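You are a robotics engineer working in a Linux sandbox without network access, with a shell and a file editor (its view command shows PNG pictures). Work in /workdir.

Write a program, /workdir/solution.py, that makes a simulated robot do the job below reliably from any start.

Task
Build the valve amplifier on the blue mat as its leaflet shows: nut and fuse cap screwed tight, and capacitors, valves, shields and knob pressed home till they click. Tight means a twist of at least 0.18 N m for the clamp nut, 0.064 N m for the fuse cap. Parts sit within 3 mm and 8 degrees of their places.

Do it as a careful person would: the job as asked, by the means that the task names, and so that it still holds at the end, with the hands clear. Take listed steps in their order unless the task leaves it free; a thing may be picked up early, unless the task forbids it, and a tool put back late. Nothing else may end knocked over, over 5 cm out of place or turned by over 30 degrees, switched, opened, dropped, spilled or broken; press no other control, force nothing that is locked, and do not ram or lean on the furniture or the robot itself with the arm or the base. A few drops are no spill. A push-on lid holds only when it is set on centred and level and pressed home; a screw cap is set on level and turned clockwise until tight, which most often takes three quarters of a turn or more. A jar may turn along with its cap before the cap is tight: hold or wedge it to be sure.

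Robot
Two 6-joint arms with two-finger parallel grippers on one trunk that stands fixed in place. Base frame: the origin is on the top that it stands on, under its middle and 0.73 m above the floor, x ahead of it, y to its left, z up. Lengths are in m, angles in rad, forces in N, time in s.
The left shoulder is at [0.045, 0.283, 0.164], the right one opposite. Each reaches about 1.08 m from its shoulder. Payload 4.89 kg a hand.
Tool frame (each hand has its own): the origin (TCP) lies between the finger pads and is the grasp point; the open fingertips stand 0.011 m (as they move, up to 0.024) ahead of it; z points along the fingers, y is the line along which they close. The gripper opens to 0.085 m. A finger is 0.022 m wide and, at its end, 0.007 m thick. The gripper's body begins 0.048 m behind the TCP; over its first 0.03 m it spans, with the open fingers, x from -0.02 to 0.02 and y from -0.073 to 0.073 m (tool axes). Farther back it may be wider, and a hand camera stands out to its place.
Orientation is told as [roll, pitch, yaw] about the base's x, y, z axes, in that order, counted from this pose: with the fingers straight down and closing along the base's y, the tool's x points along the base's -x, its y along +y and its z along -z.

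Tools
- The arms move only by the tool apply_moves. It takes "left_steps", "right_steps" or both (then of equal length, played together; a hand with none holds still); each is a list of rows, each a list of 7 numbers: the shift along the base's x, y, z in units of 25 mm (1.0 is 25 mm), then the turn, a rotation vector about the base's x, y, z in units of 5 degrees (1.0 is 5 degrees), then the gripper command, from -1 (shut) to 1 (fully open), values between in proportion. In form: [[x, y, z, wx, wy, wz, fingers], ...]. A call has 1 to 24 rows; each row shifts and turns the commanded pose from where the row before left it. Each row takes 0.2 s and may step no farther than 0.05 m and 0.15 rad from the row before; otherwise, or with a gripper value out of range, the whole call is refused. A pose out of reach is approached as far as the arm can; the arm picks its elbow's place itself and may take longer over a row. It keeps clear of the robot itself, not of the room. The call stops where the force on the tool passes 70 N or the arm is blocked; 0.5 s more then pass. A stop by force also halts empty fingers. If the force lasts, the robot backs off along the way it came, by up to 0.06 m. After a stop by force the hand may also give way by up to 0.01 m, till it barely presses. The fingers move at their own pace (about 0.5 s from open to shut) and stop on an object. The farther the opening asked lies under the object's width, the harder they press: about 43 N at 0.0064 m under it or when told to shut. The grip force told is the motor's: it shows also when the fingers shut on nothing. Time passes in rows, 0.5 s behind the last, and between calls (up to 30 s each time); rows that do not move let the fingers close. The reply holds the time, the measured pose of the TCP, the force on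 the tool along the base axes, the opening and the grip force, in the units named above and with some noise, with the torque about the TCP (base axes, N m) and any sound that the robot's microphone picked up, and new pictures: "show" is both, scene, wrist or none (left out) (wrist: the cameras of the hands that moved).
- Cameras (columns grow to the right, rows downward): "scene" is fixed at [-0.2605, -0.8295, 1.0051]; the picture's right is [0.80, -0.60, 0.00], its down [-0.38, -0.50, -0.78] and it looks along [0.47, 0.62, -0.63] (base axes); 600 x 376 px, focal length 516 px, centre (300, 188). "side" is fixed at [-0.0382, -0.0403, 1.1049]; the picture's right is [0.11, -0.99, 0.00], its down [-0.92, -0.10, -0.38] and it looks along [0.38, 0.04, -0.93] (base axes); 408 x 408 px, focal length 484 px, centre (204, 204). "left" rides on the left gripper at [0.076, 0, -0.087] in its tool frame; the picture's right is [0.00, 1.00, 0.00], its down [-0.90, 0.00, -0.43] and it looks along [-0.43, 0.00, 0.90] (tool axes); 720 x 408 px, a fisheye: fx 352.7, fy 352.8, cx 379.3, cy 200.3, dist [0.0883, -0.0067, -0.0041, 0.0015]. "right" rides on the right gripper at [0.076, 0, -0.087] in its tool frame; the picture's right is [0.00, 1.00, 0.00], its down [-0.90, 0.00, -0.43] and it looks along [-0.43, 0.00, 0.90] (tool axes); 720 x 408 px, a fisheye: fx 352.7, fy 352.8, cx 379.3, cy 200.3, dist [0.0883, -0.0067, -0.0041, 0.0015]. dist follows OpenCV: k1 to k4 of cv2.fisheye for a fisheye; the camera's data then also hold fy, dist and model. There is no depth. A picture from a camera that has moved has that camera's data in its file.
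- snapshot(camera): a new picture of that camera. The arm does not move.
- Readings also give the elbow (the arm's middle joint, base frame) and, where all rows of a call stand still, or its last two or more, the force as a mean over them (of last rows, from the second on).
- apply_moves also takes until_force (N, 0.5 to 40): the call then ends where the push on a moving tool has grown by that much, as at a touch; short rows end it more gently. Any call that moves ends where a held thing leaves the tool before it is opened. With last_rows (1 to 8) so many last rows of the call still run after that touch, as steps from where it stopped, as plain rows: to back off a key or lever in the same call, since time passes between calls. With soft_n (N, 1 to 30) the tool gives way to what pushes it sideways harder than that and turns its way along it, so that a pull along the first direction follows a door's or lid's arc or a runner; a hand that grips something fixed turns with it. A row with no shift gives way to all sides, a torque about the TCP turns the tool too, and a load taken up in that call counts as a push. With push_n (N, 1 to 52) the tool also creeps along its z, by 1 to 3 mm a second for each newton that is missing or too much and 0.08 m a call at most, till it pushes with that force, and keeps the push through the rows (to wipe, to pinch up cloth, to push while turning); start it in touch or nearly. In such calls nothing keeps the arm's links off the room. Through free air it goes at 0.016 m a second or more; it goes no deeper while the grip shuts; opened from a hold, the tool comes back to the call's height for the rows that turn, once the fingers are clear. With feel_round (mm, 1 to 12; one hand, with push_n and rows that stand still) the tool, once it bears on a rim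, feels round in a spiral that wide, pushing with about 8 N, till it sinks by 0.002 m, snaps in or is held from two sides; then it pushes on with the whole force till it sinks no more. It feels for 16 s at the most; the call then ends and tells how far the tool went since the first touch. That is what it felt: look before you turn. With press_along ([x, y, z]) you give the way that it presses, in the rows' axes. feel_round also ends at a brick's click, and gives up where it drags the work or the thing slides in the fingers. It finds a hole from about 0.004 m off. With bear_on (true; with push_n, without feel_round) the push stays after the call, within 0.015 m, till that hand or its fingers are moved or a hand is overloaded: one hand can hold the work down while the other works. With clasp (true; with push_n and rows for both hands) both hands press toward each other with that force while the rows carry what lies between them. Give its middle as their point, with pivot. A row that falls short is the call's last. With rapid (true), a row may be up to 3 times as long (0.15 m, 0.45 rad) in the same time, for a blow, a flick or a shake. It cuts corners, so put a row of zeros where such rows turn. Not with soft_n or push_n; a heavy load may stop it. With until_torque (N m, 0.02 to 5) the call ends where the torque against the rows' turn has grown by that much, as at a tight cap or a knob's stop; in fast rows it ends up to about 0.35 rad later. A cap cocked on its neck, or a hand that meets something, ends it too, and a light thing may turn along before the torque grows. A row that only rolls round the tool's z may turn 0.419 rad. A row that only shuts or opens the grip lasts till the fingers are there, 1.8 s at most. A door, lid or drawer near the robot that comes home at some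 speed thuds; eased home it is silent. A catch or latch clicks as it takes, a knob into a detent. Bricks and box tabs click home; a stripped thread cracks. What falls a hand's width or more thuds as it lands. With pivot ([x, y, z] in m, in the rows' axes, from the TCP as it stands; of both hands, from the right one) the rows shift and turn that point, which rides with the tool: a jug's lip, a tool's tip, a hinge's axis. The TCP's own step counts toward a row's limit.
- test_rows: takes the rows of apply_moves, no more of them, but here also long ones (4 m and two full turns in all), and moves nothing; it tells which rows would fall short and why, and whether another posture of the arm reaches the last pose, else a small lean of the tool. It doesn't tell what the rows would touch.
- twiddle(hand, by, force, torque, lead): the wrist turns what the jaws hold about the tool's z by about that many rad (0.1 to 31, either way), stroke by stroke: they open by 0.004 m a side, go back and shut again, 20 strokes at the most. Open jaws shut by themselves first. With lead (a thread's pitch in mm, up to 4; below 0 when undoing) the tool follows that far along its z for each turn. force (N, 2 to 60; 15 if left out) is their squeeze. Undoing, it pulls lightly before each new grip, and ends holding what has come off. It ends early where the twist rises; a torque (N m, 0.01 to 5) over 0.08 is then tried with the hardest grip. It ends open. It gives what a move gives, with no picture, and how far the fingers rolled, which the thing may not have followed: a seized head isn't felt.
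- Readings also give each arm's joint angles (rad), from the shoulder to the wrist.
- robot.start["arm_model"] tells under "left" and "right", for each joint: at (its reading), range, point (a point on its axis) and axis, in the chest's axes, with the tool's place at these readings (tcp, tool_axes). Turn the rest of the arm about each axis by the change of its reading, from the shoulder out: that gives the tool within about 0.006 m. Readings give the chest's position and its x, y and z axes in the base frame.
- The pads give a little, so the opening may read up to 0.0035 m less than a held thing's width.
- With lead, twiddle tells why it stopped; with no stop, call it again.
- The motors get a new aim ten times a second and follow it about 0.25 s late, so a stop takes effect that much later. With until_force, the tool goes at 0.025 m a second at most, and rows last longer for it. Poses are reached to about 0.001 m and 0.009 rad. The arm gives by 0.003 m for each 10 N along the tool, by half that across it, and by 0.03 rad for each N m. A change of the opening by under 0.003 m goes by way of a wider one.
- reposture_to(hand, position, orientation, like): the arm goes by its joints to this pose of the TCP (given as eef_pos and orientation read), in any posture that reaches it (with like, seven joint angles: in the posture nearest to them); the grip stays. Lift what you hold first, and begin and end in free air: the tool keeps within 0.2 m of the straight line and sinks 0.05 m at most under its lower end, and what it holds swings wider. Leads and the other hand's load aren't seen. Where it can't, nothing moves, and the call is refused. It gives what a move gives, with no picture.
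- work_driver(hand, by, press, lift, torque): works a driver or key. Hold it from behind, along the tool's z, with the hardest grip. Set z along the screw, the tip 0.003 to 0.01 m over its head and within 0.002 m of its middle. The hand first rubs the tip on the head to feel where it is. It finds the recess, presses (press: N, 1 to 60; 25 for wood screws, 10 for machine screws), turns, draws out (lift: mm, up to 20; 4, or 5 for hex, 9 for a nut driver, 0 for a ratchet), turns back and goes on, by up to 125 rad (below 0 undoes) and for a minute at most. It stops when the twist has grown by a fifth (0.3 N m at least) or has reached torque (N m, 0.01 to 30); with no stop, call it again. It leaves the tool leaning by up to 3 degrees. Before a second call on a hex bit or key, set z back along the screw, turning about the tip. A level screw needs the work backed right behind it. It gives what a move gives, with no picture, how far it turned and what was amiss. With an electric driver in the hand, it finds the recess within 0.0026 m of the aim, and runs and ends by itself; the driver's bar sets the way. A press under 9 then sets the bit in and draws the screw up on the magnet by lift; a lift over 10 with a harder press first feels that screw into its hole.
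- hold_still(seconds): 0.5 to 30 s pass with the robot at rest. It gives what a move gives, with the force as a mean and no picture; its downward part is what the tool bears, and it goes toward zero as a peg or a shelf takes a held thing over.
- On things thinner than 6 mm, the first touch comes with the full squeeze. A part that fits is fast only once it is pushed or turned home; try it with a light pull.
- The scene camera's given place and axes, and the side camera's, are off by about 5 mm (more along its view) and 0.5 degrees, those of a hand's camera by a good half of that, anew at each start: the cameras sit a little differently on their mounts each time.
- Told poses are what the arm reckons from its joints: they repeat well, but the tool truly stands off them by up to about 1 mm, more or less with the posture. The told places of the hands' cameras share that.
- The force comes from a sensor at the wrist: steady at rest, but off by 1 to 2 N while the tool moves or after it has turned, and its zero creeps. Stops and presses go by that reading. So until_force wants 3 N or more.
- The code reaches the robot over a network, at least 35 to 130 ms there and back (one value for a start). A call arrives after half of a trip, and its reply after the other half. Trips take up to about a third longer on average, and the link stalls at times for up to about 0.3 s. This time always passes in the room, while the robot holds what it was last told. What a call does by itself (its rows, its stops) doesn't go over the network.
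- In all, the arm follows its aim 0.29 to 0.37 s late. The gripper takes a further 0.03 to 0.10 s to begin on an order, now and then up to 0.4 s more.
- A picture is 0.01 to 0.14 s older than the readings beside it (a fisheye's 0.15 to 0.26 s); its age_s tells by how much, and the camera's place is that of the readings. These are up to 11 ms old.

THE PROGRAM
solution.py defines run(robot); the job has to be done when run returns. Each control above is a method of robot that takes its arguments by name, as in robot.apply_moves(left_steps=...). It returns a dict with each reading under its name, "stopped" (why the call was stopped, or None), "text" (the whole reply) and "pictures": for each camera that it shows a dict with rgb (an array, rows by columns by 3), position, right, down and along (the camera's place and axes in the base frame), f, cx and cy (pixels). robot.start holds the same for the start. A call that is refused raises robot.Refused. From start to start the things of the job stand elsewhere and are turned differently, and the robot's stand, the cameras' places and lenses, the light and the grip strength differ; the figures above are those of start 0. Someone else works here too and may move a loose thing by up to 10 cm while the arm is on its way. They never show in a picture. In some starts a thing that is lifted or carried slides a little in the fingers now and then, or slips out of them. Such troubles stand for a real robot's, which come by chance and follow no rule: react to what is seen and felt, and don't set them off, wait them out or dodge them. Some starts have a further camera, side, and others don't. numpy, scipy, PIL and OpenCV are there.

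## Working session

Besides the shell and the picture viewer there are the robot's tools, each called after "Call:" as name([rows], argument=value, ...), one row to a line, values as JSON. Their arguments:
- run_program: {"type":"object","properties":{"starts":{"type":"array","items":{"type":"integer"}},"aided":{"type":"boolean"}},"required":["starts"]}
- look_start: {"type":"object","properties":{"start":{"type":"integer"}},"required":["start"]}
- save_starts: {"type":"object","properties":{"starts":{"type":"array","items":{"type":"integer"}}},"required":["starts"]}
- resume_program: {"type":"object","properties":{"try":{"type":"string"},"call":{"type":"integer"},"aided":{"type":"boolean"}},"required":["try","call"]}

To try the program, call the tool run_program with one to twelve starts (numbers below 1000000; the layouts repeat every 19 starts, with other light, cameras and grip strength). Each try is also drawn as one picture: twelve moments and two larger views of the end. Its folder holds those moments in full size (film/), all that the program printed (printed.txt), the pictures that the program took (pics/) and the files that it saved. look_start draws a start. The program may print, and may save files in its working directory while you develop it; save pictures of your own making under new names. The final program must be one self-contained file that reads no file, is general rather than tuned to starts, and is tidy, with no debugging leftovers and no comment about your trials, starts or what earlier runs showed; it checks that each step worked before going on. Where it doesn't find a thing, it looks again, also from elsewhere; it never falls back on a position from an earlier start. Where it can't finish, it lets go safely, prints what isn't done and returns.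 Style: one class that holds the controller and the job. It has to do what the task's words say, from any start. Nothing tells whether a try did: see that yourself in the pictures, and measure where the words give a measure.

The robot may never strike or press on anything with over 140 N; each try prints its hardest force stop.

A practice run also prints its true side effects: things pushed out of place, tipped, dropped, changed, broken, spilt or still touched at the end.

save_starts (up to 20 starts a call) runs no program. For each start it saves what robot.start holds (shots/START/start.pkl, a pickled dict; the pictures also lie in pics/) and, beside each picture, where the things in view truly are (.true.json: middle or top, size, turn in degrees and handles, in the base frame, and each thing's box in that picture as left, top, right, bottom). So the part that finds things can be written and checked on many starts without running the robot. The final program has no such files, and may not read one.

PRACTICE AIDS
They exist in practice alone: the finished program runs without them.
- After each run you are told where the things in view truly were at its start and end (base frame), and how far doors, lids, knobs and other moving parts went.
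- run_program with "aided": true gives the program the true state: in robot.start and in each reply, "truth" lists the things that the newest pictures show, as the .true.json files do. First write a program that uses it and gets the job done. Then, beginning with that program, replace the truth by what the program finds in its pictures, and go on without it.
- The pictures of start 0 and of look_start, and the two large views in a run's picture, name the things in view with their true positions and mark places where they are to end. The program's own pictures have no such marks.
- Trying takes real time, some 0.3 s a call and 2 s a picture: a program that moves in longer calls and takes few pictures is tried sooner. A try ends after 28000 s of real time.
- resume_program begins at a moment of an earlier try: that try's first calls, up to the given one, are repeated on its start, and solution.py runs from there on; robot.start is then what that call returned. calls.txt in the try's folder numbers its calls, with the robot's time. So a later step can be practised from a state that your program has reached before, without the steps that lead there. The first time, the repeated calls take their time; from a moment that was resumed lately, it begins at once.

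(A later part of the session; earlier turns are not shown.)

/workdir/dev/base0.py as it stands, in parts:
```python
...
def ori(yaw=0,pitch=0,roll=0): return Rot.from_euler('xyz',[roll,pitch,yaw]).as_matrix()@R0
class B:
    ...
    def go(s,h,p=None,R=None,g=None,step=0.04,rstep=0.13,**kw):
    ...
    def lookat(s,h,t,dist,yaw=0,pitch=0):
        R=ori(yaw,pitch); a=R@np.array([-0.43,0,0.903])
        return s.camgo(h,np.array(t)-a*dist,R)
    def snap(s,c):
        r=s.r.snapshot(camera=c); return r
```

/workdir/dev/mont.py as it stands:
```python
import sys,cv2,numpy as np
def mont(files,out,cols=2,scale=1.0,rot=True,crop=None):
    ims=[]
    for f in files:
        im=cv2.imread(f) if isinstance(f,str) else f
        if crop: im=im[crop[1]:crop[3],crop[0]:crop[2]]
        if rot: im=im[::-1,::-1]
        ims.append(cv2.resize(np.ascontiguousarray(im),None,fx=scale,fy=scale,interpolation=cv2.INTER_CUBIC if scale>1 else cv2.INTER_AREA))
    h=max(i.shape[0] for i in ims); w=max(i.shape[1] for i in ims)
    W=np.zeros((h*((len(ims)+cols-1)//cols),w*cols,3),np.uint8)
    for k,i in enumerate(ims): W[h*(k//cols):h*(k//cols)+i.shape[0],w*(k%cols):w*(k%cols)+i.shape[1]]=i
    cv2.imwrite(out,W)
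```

Call:
run_program(starts=[19], aided=true)

```text
start 19: the program ran to its end; ended at 32 s after 29 calls; force stops 0; side effects: none; picture: runs/003_start19/film.png
truly, at the start (base frame, m): amplifier chassis middle [0.291, 0.045, 0.046], turned -90.0 degrees; ring transformer middle [0.32, 0.387, 0.014], turned 177.0 degrees; clamp dish middle [0.454, 0.249, 0.007], turned 122.0 degrees; cartridge fuse middle [0.431, -0.065, 0.022], turned -90.0 degrees; clamp nut middle [0.32, 0.238, 0.012], turned 121.0 degrees; fuse cap middle [0.087, -0.037, 0.013], turned -77.0 degrees; can capacitor middle [0.154, -0.004, 0.021], turned -8.0 degrees; can capacitor middle [0.406, -0.25, 0.023], turned 170.0 degrees; small valve middle [0.449, -0.129, 0.028], turned 9.0 degrees; small valve middle [0.492, -0.025, 0.028], turned -3.0 degrees; valve shield middle [0.171, 0.171, 0.022], turned 45.0 degrees; valve shield middle [0.074, -0.094, 0.022], turned 178.0 degrees; large valve middle [0.39, -0.064, 0.039], turned -109.0 degrees; large valve middle [0.374, 0.249, 0.039], turned -2.0 degrees; volume knob middle [0.38, -0.174, 0.011], turned -56.0 degrees; amplifier leaflet middle [0.63, 0.045, 0.133], turned -90.0 degrees
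truly, at the end (base frame, m): amplifier chassis middle [0.291, 0.045, 0.046], turned -90.0 degrees; ring transformer middle [0.32, 0.387, 0.014], turned 177.0 degrees; clamp dish middle [0.454, 0.249, 0.007], turned 122.0 degrees; cartridge fuse middle [0.431, -0.065, 0.022], turned -90.0 degrees; clamp nut middle [0.32, 0.238, 0.012], turned 121.0 degrees; fuse cap middle [0.087, -0.037, 0.013], turned -77.0 degrees; can capacitor middle [0.154, -0.004, 0.021], turned -8.0 degrees; can capacitor middle [0.406, -0.25, 0.023], turned 170.0 degrees; small valve middle [0.449, -0.129, 0.028], turned 9.0 degrees; small valve middle [0.492, -0.025, 0.028], turned -3.0 degrees; valve shield middle [0.171, 0.171, 0.022], turned 45.0 degrees; valve shield middle [0.074, -0.094, 0.022], turned 178.0 degrees; large valve middle [0.39, -0.064, 0.039], turned -109.0 degrees; large valve middle [0.374, 0.249, 0.039], turned -2.0 degrees; volume knob middle [0.38, -0.174, 0.011], turned -56.0 degrees; brass nut middle [0.241, -0.29, 0.009], turned -90.0 degrees
, 1.0, 0.0], [0.0, 0.0, 1.0]]
clock: 29.4
left_eef_pos: [0.3599, 0.2202, 0.2495]
left_orientation: [0.0, 0.002, 0.002]
left_wrist_force: [-0.1, 0.4, -0.4]
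left_wrist_torque: [-0.05, -0.03, -0.02]
left_gripper_width: 0.0851
left_grip_force: 0.0
left_joint angles: [0.206, -0.363, 0.0, 2.112, 1.747, 1.569, 0.208]
left_elbow: [-0.0889, 0.4441, 0.561]
right_eef_pos: [0.0265, -0.0795, 0.2185]
right_orientation: [0.0, -0.304, 1.897]
right_wrist_force: [-2.2, -4.5, 2.4]
right_wrist_torque: [0.54, -0.28, -0.09]
right_gripper_width: 0.0851
right_grip_force: 0.0
right_joint angles: [1.093, -0.611, 0.0, 2.398, 2.002, 1.354, -0.78]
right_elbow: [-0.058, -0.6339, 0.512]
right joints allow a turn about the tool's z of: [3.84, -2.269]
chest position: [-0.0001, -0.0001, 0.164]
chest axes: [[1.0, 0.0, 0.0], [0.0, 1.0, 0.0], [0.0, 0.0, 1.0]]
(0.041, -0.066, 0.03) 2.2 {'stopped': None, 'text': 'every row is in reach', 'every row is in reach': '', 'pictures': {}}
(0.041, -0.066, 0.03) 1.57 {'stopped': None, 'text': 'every row is in reach', 'every row is in reach': '', 'pictures': {}}
(0.092, 0, 0.05) 3.0 {'stopped': None, 'text': 'every row is in reach', 'every row is in reach': '', 'pictures': {}}
(0.086, -0.007, 0.04) 3.0 {'stopped': None, 'text': 'every row is in reach', 'every row is in reach': '', 'pictures': {}}
(0.086, -0.007, 0.04) 1.57 {'stopped': None, 'text': "right hand would fall short: row 3 (row 3: the arm would meet the robot's body; short by 0.059 m and 0.0 rad; no clear posture reaches the last pose from here; it does with the tool turned by [0.0, 0.524, 0.0] rad about the base axes)", 'right hand would fall short': "row 3 (row 3: the arm would meet the robot's body; short by 0.059 m and 0.0 rad; no clear posture reaches the last pose from here; it does with the tool turned by [0.0, 0.524, 0.0] rad about the base axes)", 'pictures': {}}
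(-0.014, -0.108, 0.04) 1.57 {'stopped': None, 'text': 'every row is in reach', 'every row is in reach': '', 'pictures': {}}
(0.0, 0, 0.2) 1.57 {'stopped': None, 'text': "right hand would fall short: row 2, 3 (row 2: the arm would meet the robot's body; short by 0.062 m and 0.0 rad; no clear posture reaches the last pose from here)", 'right hand would fall short': "row 2, 3 (row 2: the arm would meet the robot's body; short by 0.062 m and 0.0 rad; no clear posture reaches the last pose from here)", 'pictures': {}}
(0.06, 0, 0.2) 3.0 {'stopped': None, 'text': 'every row is in reach', 'every row is in reach': '', 'pictures': {}}
```

```bash
cd /workdir; python3 -c "
import sys,glob; sys.path.insert(0,'dev')
from mont import *
f=sorted(glob.glob('runs/003_start19/pics/*right.png')); print(f)
ims=[(255*(cv2.imread(x)/255.)**0.6).astype('uint8') for x in f[1:]]
mont(ims,'pics/a.png',2,1.0)
"; python3 -c "
import pkgutil; print([m.name for m in pkgutil.iter_modules() if 'site-packages' in str(m.module_finder)])"
```

```text
['runs/003_start19/pics/000_right.png', 'runs/003_start19/pics/007_right.png', 'runs/003_start19/pics/010_right.png', 'runs/003_start19/pics/012_right.png', 'runs/003_start19/pics/014_right.png', 'runs/003_start19/pics/022_right.png', 'runs/003_start19/pics/024_right.png']
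['OpenGL', 'PIL', 'absl', 'etils', 'fsspec', 'glfw', 'importlib_resources', 'mujoco', 'numpy', 'scipy', 'typing_extensions', 'zipp']
```

View /workdir/pics/a.png

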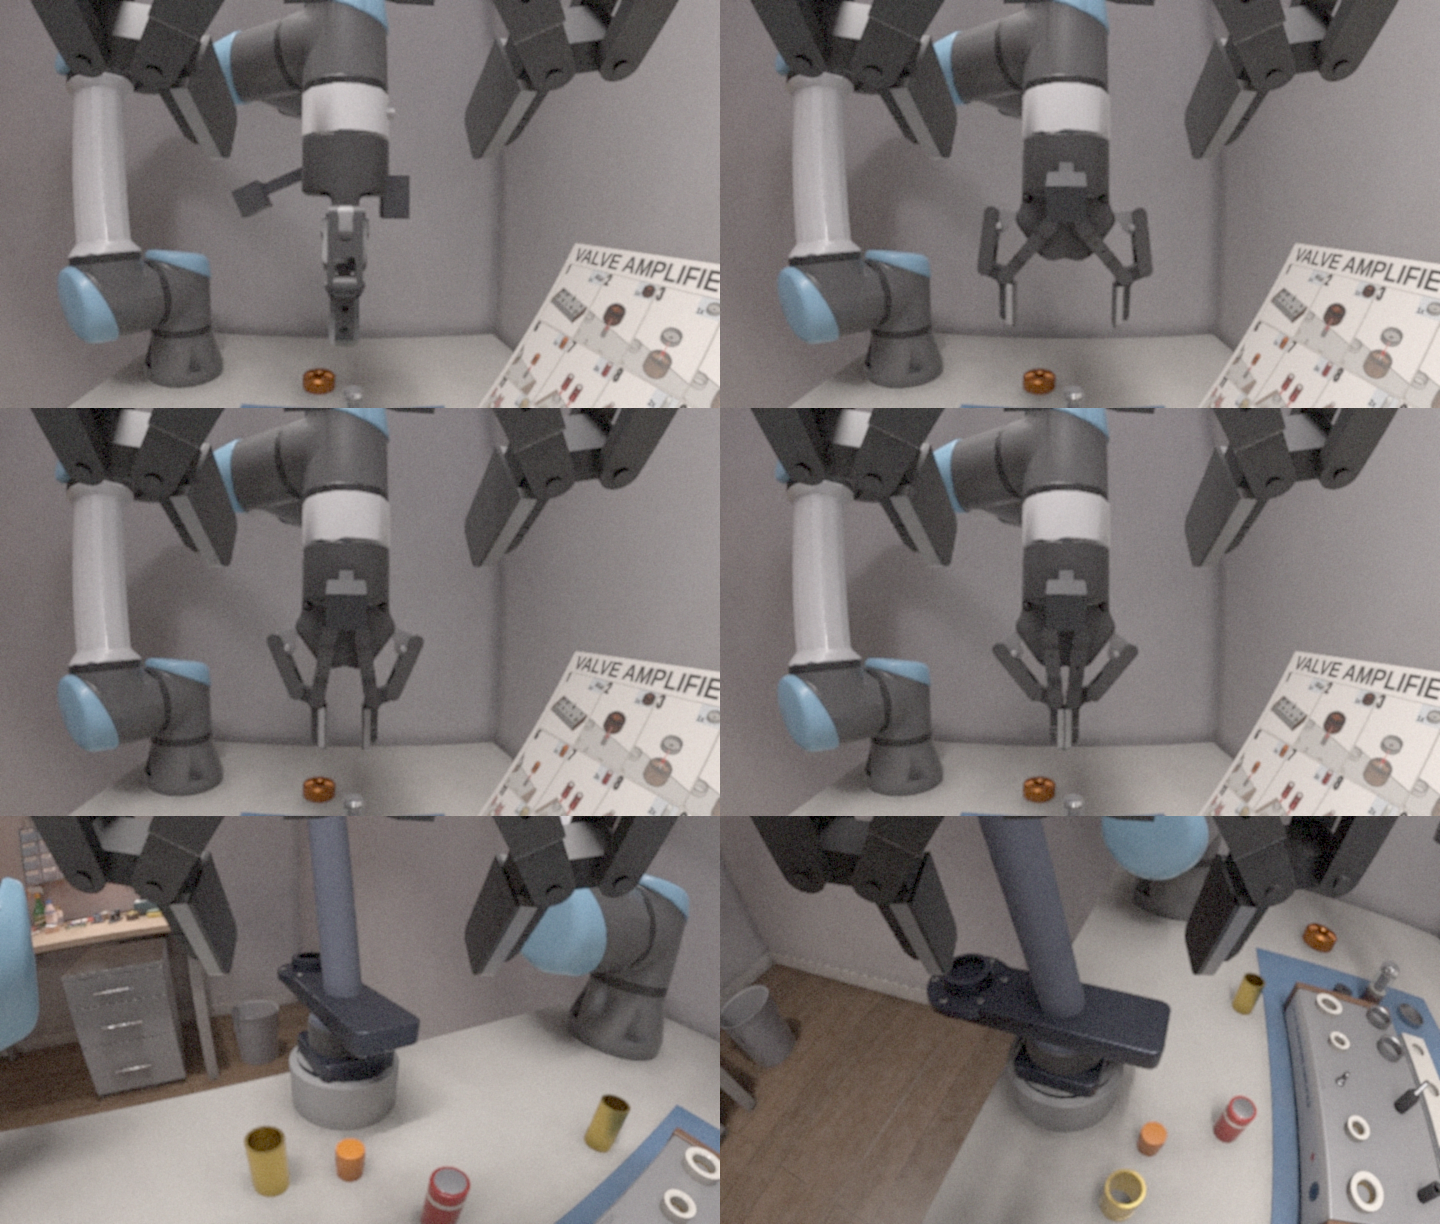

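```bash
cd /workdir; cat > dev/cam.py <<'E'
import numpy as np, cv2, json, glob
class V:
    def __init__(s,f):
        d=json.load(open(f[:-4]+'.json')); s.d=d; s.im=cv2.imread(f); s.p=np.array(d['position'])
        s.R=np.array([d['right'],d['down'],d['along']]); s.f=np.array([d['f'],d.get('fy',d['f'])]); s.c=np.array([d['cx'],d['cy']]); s.k=d.get('dist')
    def proj(s,P):
        q=(np.asarray(P,float)-s.p)@s.R.T; r=np.hypot(q[...,0],q[...,1])+1e-12; t=np.arctan2(r,q[...,2]); k=s.k; t2=t*t
        td=t*(1+t2*(k[0]+t2*(k[1]+t2*(k[2]+t2*k[3]))))
        return q[...,:2]*(td/r)[...,None]*s.f+s.c
    def ray(s,uv):
        m=(np.asarray(uv,float)-s.c)/s.f; td=np.linalg.norm(m,axis=-1)+1e-12; t=td.copy(); k=s.k
        for _ in range(20):
            t2=t*t; t=td/(1+t2*(k[0]+t2*(k[1]+t2*(k[2]+t2*k[3]))))
        return np.concatenate([m*(np.sin(t)/td)[...,None],np.cos(t)[...,None]],-1)@s.R
    def plane(s,o,u,v,ur,vr,res,grid=None,gamma=0.6):
        a=np.arange(ur[0],ur[1],res); b=np.arange(vr[1],vr[0],-res)
        P=np.array(o)+a[None,:,None]*np.array(u)+b[:,None,None]*np.array(v)
        uv=s.proj(P).astype('f4'); im=cv2.remap(s.im,uv[...,0],uv[...,1],cv2.INTER_CUBIC)
        im=(255*(im/255.)**gamma).astype('uint8')
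        if grid:
            ov=im.copy()
            for x in np.arange(np.ceil(ur[0]/grid),ur[1]/grid)*grid:
                i=int(round((x-ur[0])/res)); cv2.line(ov,(i,0),(i,len(b)),(0,255,0),1)
            for y in np.arange(np.ceil(vr[0]/grid),vr[1]/grid)*grid:
                i=int(round((vr[1]-y)/res)); cv2.line(ov,(0,i),(len(a),i),(0,255,0),1)
            im=cv2.addWeighted(im,.8,ov,.2,0)
            for x in np.arange(np.ceil(ur[0]/grid),ur[1]/grid)*grid: cv2.putText(im,'%d'%round(x*1000),(int((x-ur[0])/res)+1,len(b)-3),0,.33,(0,255,255))
            for y in np.arange(np.ceil(vr[0]/grid),vr[1]/grid)*grid: cv2.putText(im,'%d'%round(y*1000),(1,int((vr[1]-y)/res)-1),0,.33,(0,255,255))
        return im
def tri(vs,uvs):
    A=0;b=0
    for v,uv in zip(vs,uvs):
        d=v.ray(uv); M=np.eye(3)-np.outer(d,d); A=A+M; b=b+M@v.p
    P=np.linalg.solve(A,b); return P,[np.round(v.proj(P)-uv,1) for v,uv in zip(vs,uvs)]
E
python3 -c "
import sys,glob; sys.path.insert(0,'dev')
from mont import *; from cam import *
f=sorted(glob.glob('runs/003_start19/pics/*right.png'))
v=[V(x) for x in f[1:]]
ims=[x.plane((0.36,0.12,0.22),(1,0,0),(0,0,1),(-.12,.1),(-.04,.28),0.0005,0.02) for x in v[:3]]
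ims.append(v[5].plane((0,-0.0,0),(1,0,0),(0,0,1),(-.1,.12),(-.04,.28),0.0005,0.02))
mont(ims,'pics/a.png',4,1,False)
F=lambda x,y,c:(719-(x-720*c),407-(y-816))
for a,b in [((369,1030),(1163,1047)),((417,1019),(1166,1005)),((370,1052),(1158,1066)),((350,1146),(1153,1132))]:
  print(tri(v[4:6],[F(*a,0),F(*b,1)]))
"
cat > dev/e3.py <<'E'
def run(robot):
    b=B(robot)
    T={}
    for t in robot.start['truth']: T.setdefault(t['name'],[]).append(t)
    print(robot.start['truth'][:2])
    b.go('left',[0.40,0.25,0.33]); b.go('right',[0.40,-0.3,0.33])
    G=lambda w:w/0.0425-1
    jobs=[('left',(0.32,0.387),0.028,0,0.056),('left',(0.454,0.249),0.011,0,0.046),('left',(0.374,0.25),0.076,0,0.029),('left',(0.32,0.238),0.022,-1.0,.027),
          ('right',(0.406,-0.249),0.044,1.57,.025),('right',(0.449,-0.129),0.053,0.6,.021),('right',(0.074,-0.094),0.044,1.9,.028),('right',(0.38,-0.174),0.019,0.6,.028),('right',(0.431,-0.065),0.038,0,.006)]
    for h,xy,top,yaw,w in jobs:
        o='left' if h=='right' else 'right'; sg=1 if h=='left' else -1
        b.go(o,[0.3,-sg*0.2,0.26],ori(sg*np.pi/2),g=1)
        b.go(h,[*xy,0.2],ori(yaw),g=G(w+0.014))
        z=top+0.023-min(0.012,top-0.004)-(0.01 if top>0.05 else 0)
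        b.go(h,[*xy,z+0.03]); b.snap(h); b.go(h,[*xy,z],until_force=8)
        b.go(h,g=-1); print(xy,w,b.st[h+'_gripper_width'],b.st[h+'_grip_force'])
        b.go(h,[*xy,0.2]); b.snap(h)
        b.go(h,[0.3,sg*0.05,0.26],ori(-sg*np.pi/2))
        c=(0.3,sg*0.05,0.26-z+top/2)
        b.lookat(o,c,0.18,sg*np.pi/2,-1.5); b.snap(o)
        b.lookat(o,c,0.165,sg*np.pi/2,-1.127); b.snap(o); print('POSE',b.st[h+'_eef_pos'],b.st[h+'_orientation'],z)
        b.lookat(o,c,0.22,sg*np.pi/2,-1.127)
        b.go(h,[0.3,sg*0.06,0.24],ori(-sg*np.pi/2,-1.1)); b.lookat(o,c,0.17,sg*np.pi/2,-1.3); b.snap(o)
        b.go(o,[0.3,-sg*0.2,0.26],ori(sg*np.pi/2),g=1)
        b.go(h,[*xy,0.2],ori(yaw)); b.go(h,[*xy,z+0.005]); b.go(h,[*xy,z-0.001],until_force=4); b.go(h,g=G(w+0.012)); b.go(h,[*xy,0.2])
E
cat dev/base0.py dev/e3.py > solution.py
```

```text
(array([ 0.07761067, -0.01733459,  0.1059106 ]), [array([ 2.4, -2.4]), array([-1.,  3.])])
(array([0.0748186 , 0.02269684, 0.10517287]), [array([ 1.4, -1.6]), array([-0.7,  1.8])])
(array([ 0.07852769, -0.0179525 ,  0.08928749]), [array([ 4.5, -4.2]), array([-1.7,  5.5])])
(array([ 0.09088499, -0.03584541,  0.0262983 ]), [array([ 2.4, -2. ]), array([-0.5,  2.7])])
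```

View /workdir/pics/a.png

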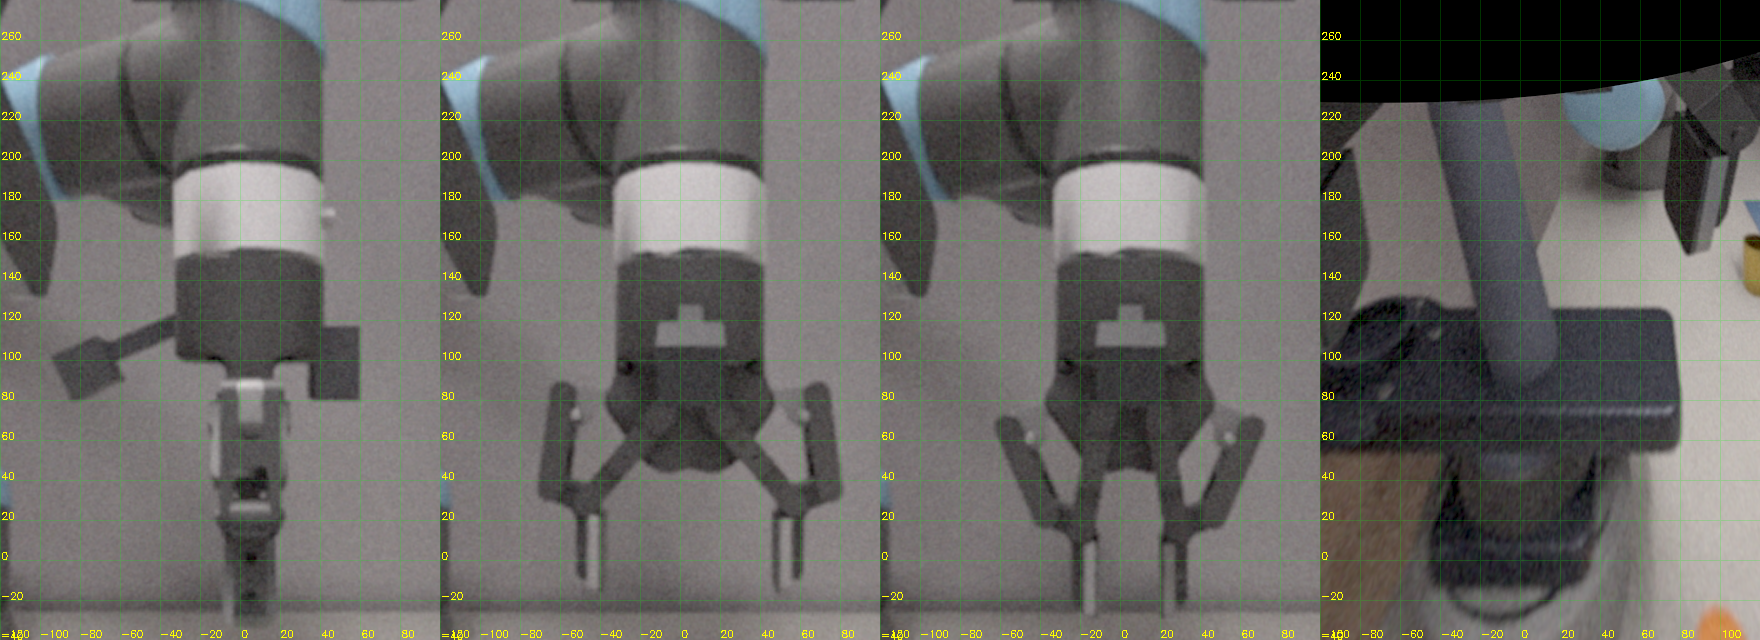

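Call:
run_program(starts=[0], aided=true)

```text
start 0: the program ran to its end; ended at 312 s after 209 calls; force stops 1, the hardest at 70 N; side effects: none; picture: runs/004_start0/film.png
truly, at the start (base frame, m): amplifier chassis middle [0.291, 0.045, 0.046], turned -90.0 degrees; ring transformer middle [0.32, 0.387, 0.014], turned 177.0 degrees; clamp dish middle [0.454, 0.249, 0.007], turned 122.0 degrees; cartridge fuse middle [0.431, -0.065, 0.022], turned -90.0 degrees; clamp nut middle [0.32, 0.238, 0.012], turned 121.0 degrees; fuse cap middle [0.087, -0.037, 0.013], turned -77.0 degrees; can capacitor middle [0.154, -0.004, 0.021], turned -8.0 degrees; can capacitor middle [0.406, -0.249, 0.023], turned 170.0 degrees; small valve middle [0.449, -0.129, 0.028], turned 9.0 degrees; small valve middle [0.492, -0.025, 0.028], turned -3.0 degrees; valve shield middle [0.171, 0.172, 0.022], turned 45.0 degrees; valve shield middle [0.074, -0.094, 0.022], turned 178.0 degrees; large valve middle [0.39, -0.064, 0.039], turned -109.0 degrees; large valve middle [0.374, 0.25, 0.039], turned -2.0 degrees; volume knob middle [0.38, -0.174, 0.011], turned -56.0 degrees; keypad leaflet middle [0.63, -0.52, 0.133], turned -90.0 degrees
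truly, at the end (base frame, m): amplifier chassis middle [0.291, 0.045, 0.046], turned -90.0 degrees; ring transformer middle [0.32, 0.388, 0.014], turned 177.0 degrees; clamp dish middle [0.455, 0.249, 0.007], turned 122.0 degrees; cartridge fuse middle [0.43, -0.065, 0.022], turned -90.0 degrees; clamp nut middle [0.319, 0.238, 0.012], turned 120.0 degrees; fuse cap middle [0.087, -0.037, 0.013], turned -77.0 degrees; can capacitor middle [0.154, -0.004, 0.021], turned -8.0 degrees; can capacitor middle [0.406, -0.249, 0.023], turned 170.0 degrees; small valve middle [0.45, -0.129, 0.028], turned 9.0 degrees; small valve middle [0.492, -0.025, 0.028], turned -3.0 degrees; valve shield middle [0.171, 0.172, 0.022], turned 45.0 degrees; valve shield middle [0.074, -0.094, 0.022], turned 179.0 degrees; large valve middle [0.39, -0.064, 0.039], turned -109.0 degrees; large valve middle [0.339, 0.218, 0.016], turned -55.0 degrees; volume knob middle [0.38, -0.173, 0.011], turned -57.0 degrees; amplifier leaflet middle [0.63, 0.045, 0.133], turned -90.0 degrees
 -0.006, -1.578] 0.03900000000000001
STOP stopped in row 1 (left hand): the force on the tool changed by as much as was asked; the commanded pose now lies on the row's line, as far along as the tool got
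(0.454, 0.249) 0.046 0.0459 42.6
POSE [0.3005, 0.0496, 0.2599] [0.0, -0.003, -1.566] 0.027000000000000003
STOP stopped in row 1 (left hand): the force on the tool changed by as much as was asked; the commanded pose now lies on the row's line, as far along as the tool got
(0.374, 0.25) 0.029 0.0281 42.4
POSE [0.2992, 0.0497, 0.2604] [0.002, 0.003, -1.572] 0.07700000000000001
STOP stopped in row 1 (left hand): the force on the tool changed by as much as was asked; the commanded pose now lies on the row's line, as far along as the tool got
STOP stopped in row 1 (left hand): the force on the tool changed by as much as was asked; the commanded pose now lies on the row's line, as far along as the tool got
(0.32, 0.238) 0.027 0.0 34.4
POSE [0.2998, 0.0495, 0.2597] [-0.007, 0.0, -1.567] 0.033
STOP stopped in row 5 (left hand): the force on the tool passed its limit at 70 N (the readings are from after the stop); the commanded pose is now the measured one
STOP stopped in row 1 (left hand): the force on the tool changed by as much as was asked; the commanded pose now lies on the row's line, as far along as the tool got
(0.406, -0.249) 0.025 0.0243 42.2
POSE [0.3002, -0.0502, 0.2608] [0.0, -0.002, 1.571] 0.05500000000000001
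STOP stopped in row 1 (right hand): the force on the tool changed by as much as was asked; the commanded pose now lies on the row's line, as far along as the tool got
(0.449, -0.129) 0.021 0.02 43.1
POSE [0.3, -0.0503, 0.2594] [-0.002, -0.001, 1.569] 0.054
(0.074, -0.094) 0.028 0.0273 43.8
POSE [0.2997, -0.0495, 0.2596] [0.002, 0.004, 1.571] 0.05500000000000001
STOP stopped in row 1 (right hand): the force on the tool changed by as much as was asked; the commanded pose now lies on the row's line, as far along as the tool got
(0.38, -0.174) 0.028 0.0281 43.1
POSE [0.3, -0.0492, 0.2597] [-0.001, -0.007, 1.572] 0.029999999999999995
STOP stopped in row 1 (right hand): the force on the tool changed by as much as was asked; the commanded pose now lies on the row's line, as far along as the tool got
(0.431, -0.065) 0.006 0.0065 41.3
POSE [0.3006, -0.049, 0.2595] [-0.003, 0.001, 1.567] 0.049
STOP stopped in row 1 (right hand): the force on the tool changed by as much as was asked; the commanded pose now lies on the row's line, as far along as the tool got
```

```bash
cd /workdir; head -3 runs/004_start0/printed.txt | cut -c1-900; cat > dev/v3.py <<'E'
import sys,glob,re; sys.path.insert(0,'dev')
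from mont import *; from cam import *
f=sorted(x for x in glob.glob('runs/004_start0/pics/*.png') if '/000_' not in x)
P=[eval('['+l[5:].replace('] ','],')+']') for l in open('runs/004_start0/printed.txt') if l.startswith('POSE')]
A=[];B=[];C=[]
for i,(p,o,z) in enumerate(P):
    if i==3: continue
    v=[V(x) for x in f[5*i:5*i+5]]
    A.append(v[3].plane((p[0],p[1],p[2]-z),(1,0,0),(0,0,1),(-.034,.034),(-.008,.08),0.00016,0.01))
    g=lambda im:(255*(im/255.)**0.6).astype('uint8')
    sg=np.sign(p[1])
    c=v[4].proj((0.3,sg*0.04,0.23)).astype(int); c[1]=np.clip(c[1],100,308)
    B.append(np.vstack([g(v[4].im[c[1]-100:c[1]+100,c[0]-90:c[0]+90]),g(v[1].im[100:330,290:470]),g(v[0].im[90:280,290:470])]))
mont(A,'pics/a.png',4,1,False); mont(B,'pics/b.png',8,1.35)
E
python3 dev/v3.py
```

```text
[{'name': 'amplifier chassis', 'centre': [0.291, 0.045, 0.046], 'size': [0.284, 0.134, 0.087], 'yaw': -90.0, 'tilt': 0, 'foot_top_z': [0.002, 0.089]}, {'name': 'ring transformer', 'centre': [0.32, 0.387, 0.014], 'size': [0.056, 0.056, 0.028], 'yaw': 177.0, 'tilt': 0, 'foot_top_z': [0.0, 0.028]}]
(0.32, 0.387) 0.056 0.0559 42.8
POSE [0.3007, 0.0501, 0.2611] [0.002, -0.006, -1.578] 0.03900000000000001
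```

View /workdir/pics/a.png

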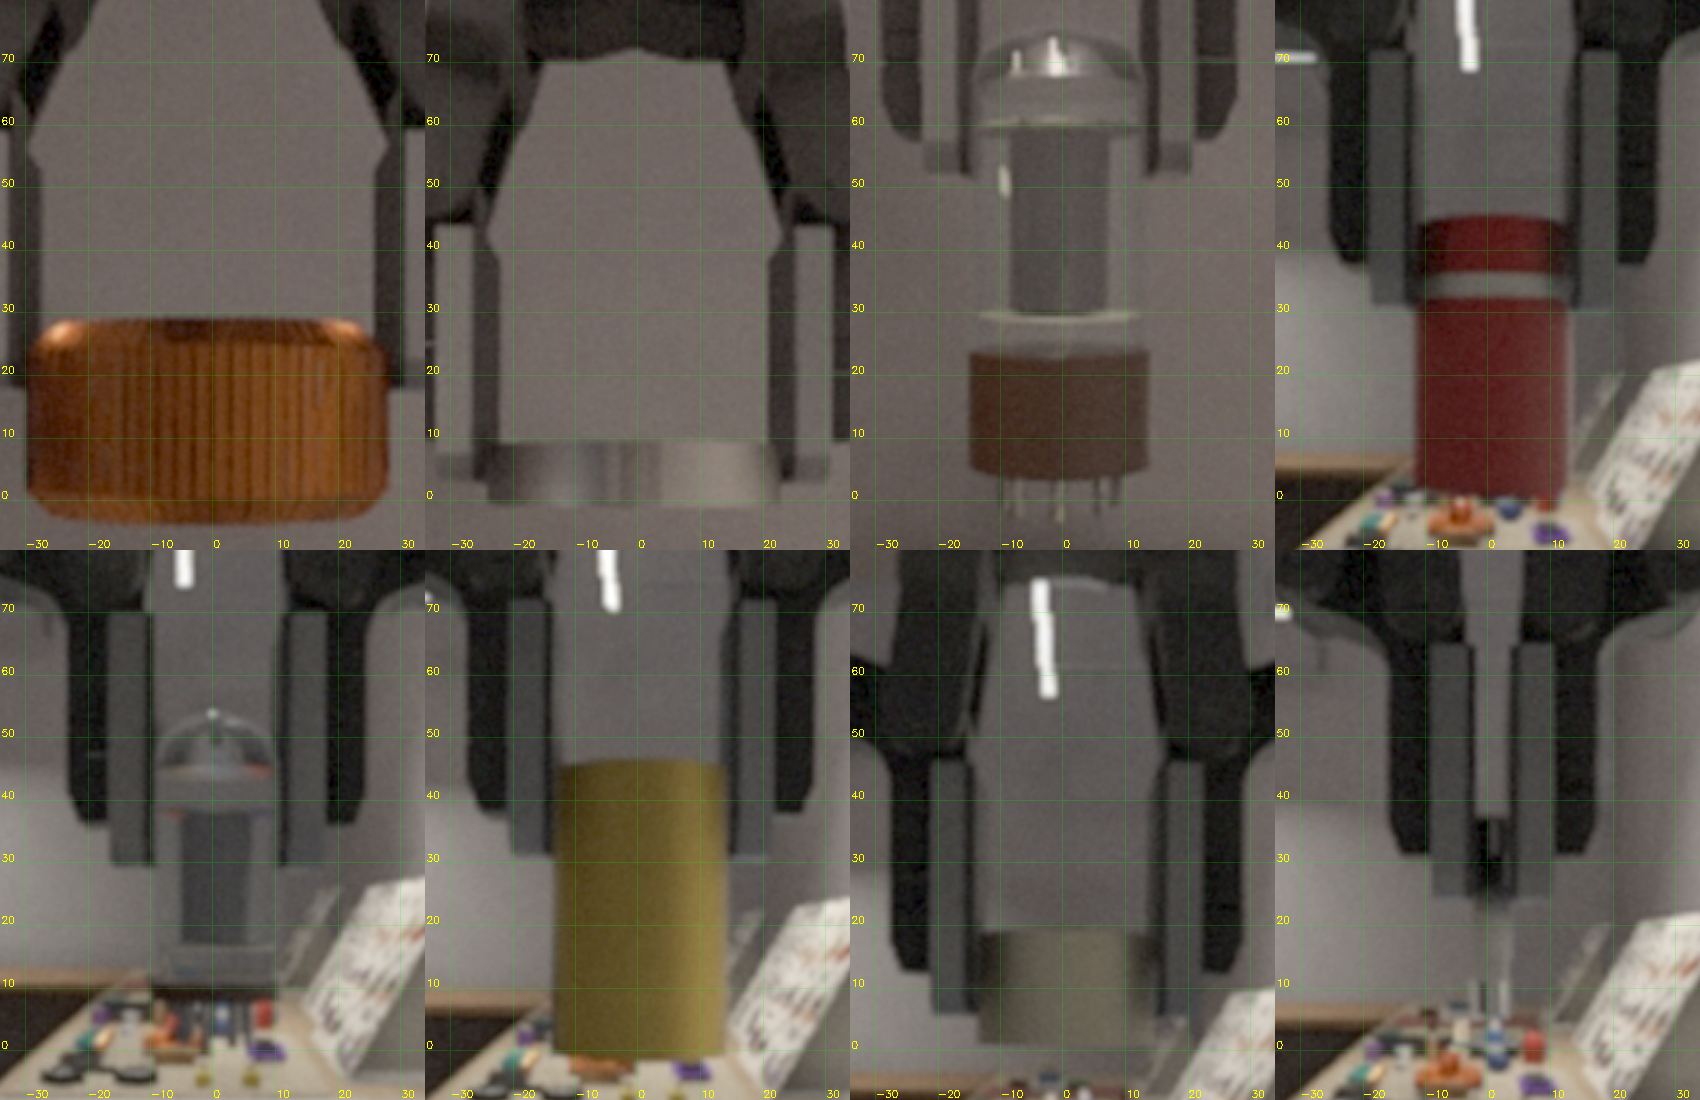

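View /workdir/pics/b.png

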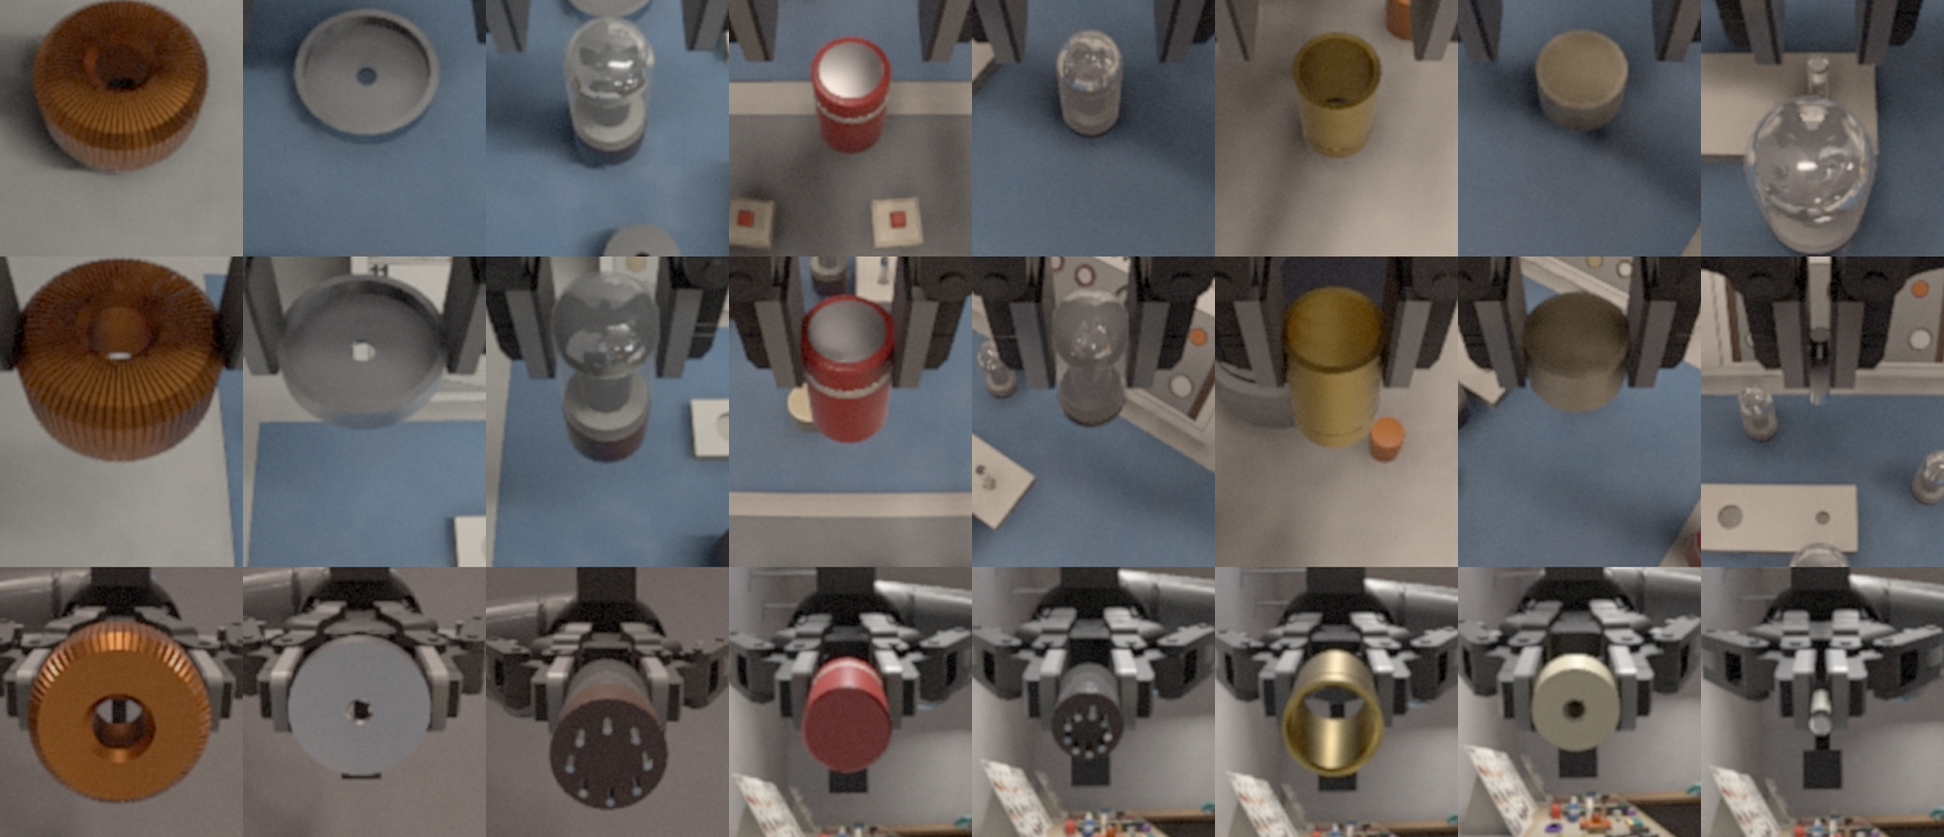

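```bash
cd /workdir
python3 -c "
import sys,glob; sys.path.insert(0,'dev')
from mont import *; from cam import *
def pj(s,P):
    q=(np.asarray(P,float)-s.p)@s.R.T; return q[...,:2]/np.maximum(q[...,2:],1e-3)*s.f+s.c
V.proj=pj
ims=[V(f'shots/{s}/pics/000_{c}.png').plane((0,0,0),(0,-1,0),(1,0,0),(-1.0,.5),(-.2,1.0),0.0025,0.1) for s,c in [(1,'scene'),(15,'side'),(4,'scene')]]
mont(ims,'pics/a.png',3,1,False)
for s in range(6): print(V(f'shots/{s}/pics/000_left.png').d)
"
```

```text
{'position': [0.4989, 0.2285, 0.421], 'right': [-0.0007, 1.0, 0.0006], 'down': [0.9036, 0.0003, 0.4282], 'along': [0.4282, 0.0009, -0.9036], 'f': 352.7, 'cx': 379.3, 'cy': 200.3, 'fy': 352.8, 'dist': [0.0883, -0.0067, -0.0041, 0.0015], 'model': 'fisheye', 'age_s': 0.18}
{'position': [0.509, 0.2607, 0.4085], 'right': [-0.0001, 1.0, -0.0004], 'down': [0.9023, 0.0003, 0.431], 'along': [0.431, -0.0003, -0.9023], 'f': 352.7, 'cx': 379.3, 'cy': 200.3, 'fy': 352.8, 'dist': [0.0883, -0.0067, -0.0041, 0.0015], 'model': 'fisheye', 'age_s': 0.22}
{'position': [0.4964, 0.4925, 0.3986], 'right': [0.0001, 1.0, 0.0011], 'down': [0.903, -0.0006, 0.4296], 'along': [0.4296, 0.0009, -0.903], 'f': 352.7, 'cx': 379.3, 'cy': 200.3, 'fy': 352.8, 'dist': [0.0883, -0.0067, -0.0041, 0.0015], 'model': 'fisheye', 'age_s': 0.19}
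{'position': [0.5512, 0.2277, 0.3813], 'right': [-0.0006, 1.0, 0.001], 'down': [0.9018, 0.0001, 0.4321], 'along': [0.4321, 0.0011, -0.9018], 'f': 352.7, 'cx': 379.3, 'cy': 200.3, 'fy': 352.8, 'dist': [0.0883, -0.0067, -0.0041, 0.0015], 'model': 'fisheye', 'age_s': 0.201}
{'position': [0.3975, 0.0333, 0.385], 'right': [-0.0005, 1.0, -0.0013], 'down': [0.9032, 0.0009, 0.4293], 'along': [0.4293, -0.001, -0.9032], 'f': 352.7, 'cx': 379.3, 'cy': 200.3, 'fy': 352.8, 'dist': [0.0883, -0.0067, -0.0041, 0.0015], 'model': 'fisheye', 'age_s': 0.227}
{'position': [0.2028, 0.6655, 0.3979], 'right': [-0.0023, 1.0, 0.0002], 'down': [0.9021, 0.0019, 0.4315], 'along': [0.4315, 0.0012, -0.9021], 'f': 352.7, 'cx': 379.3, 'cy': 200.3, 'fy': 352.8, 'dist': [0.0883, -0.0067, -0.0041, 0.0015], 'model': 'fisheye', 'age_s': 0.201}
```

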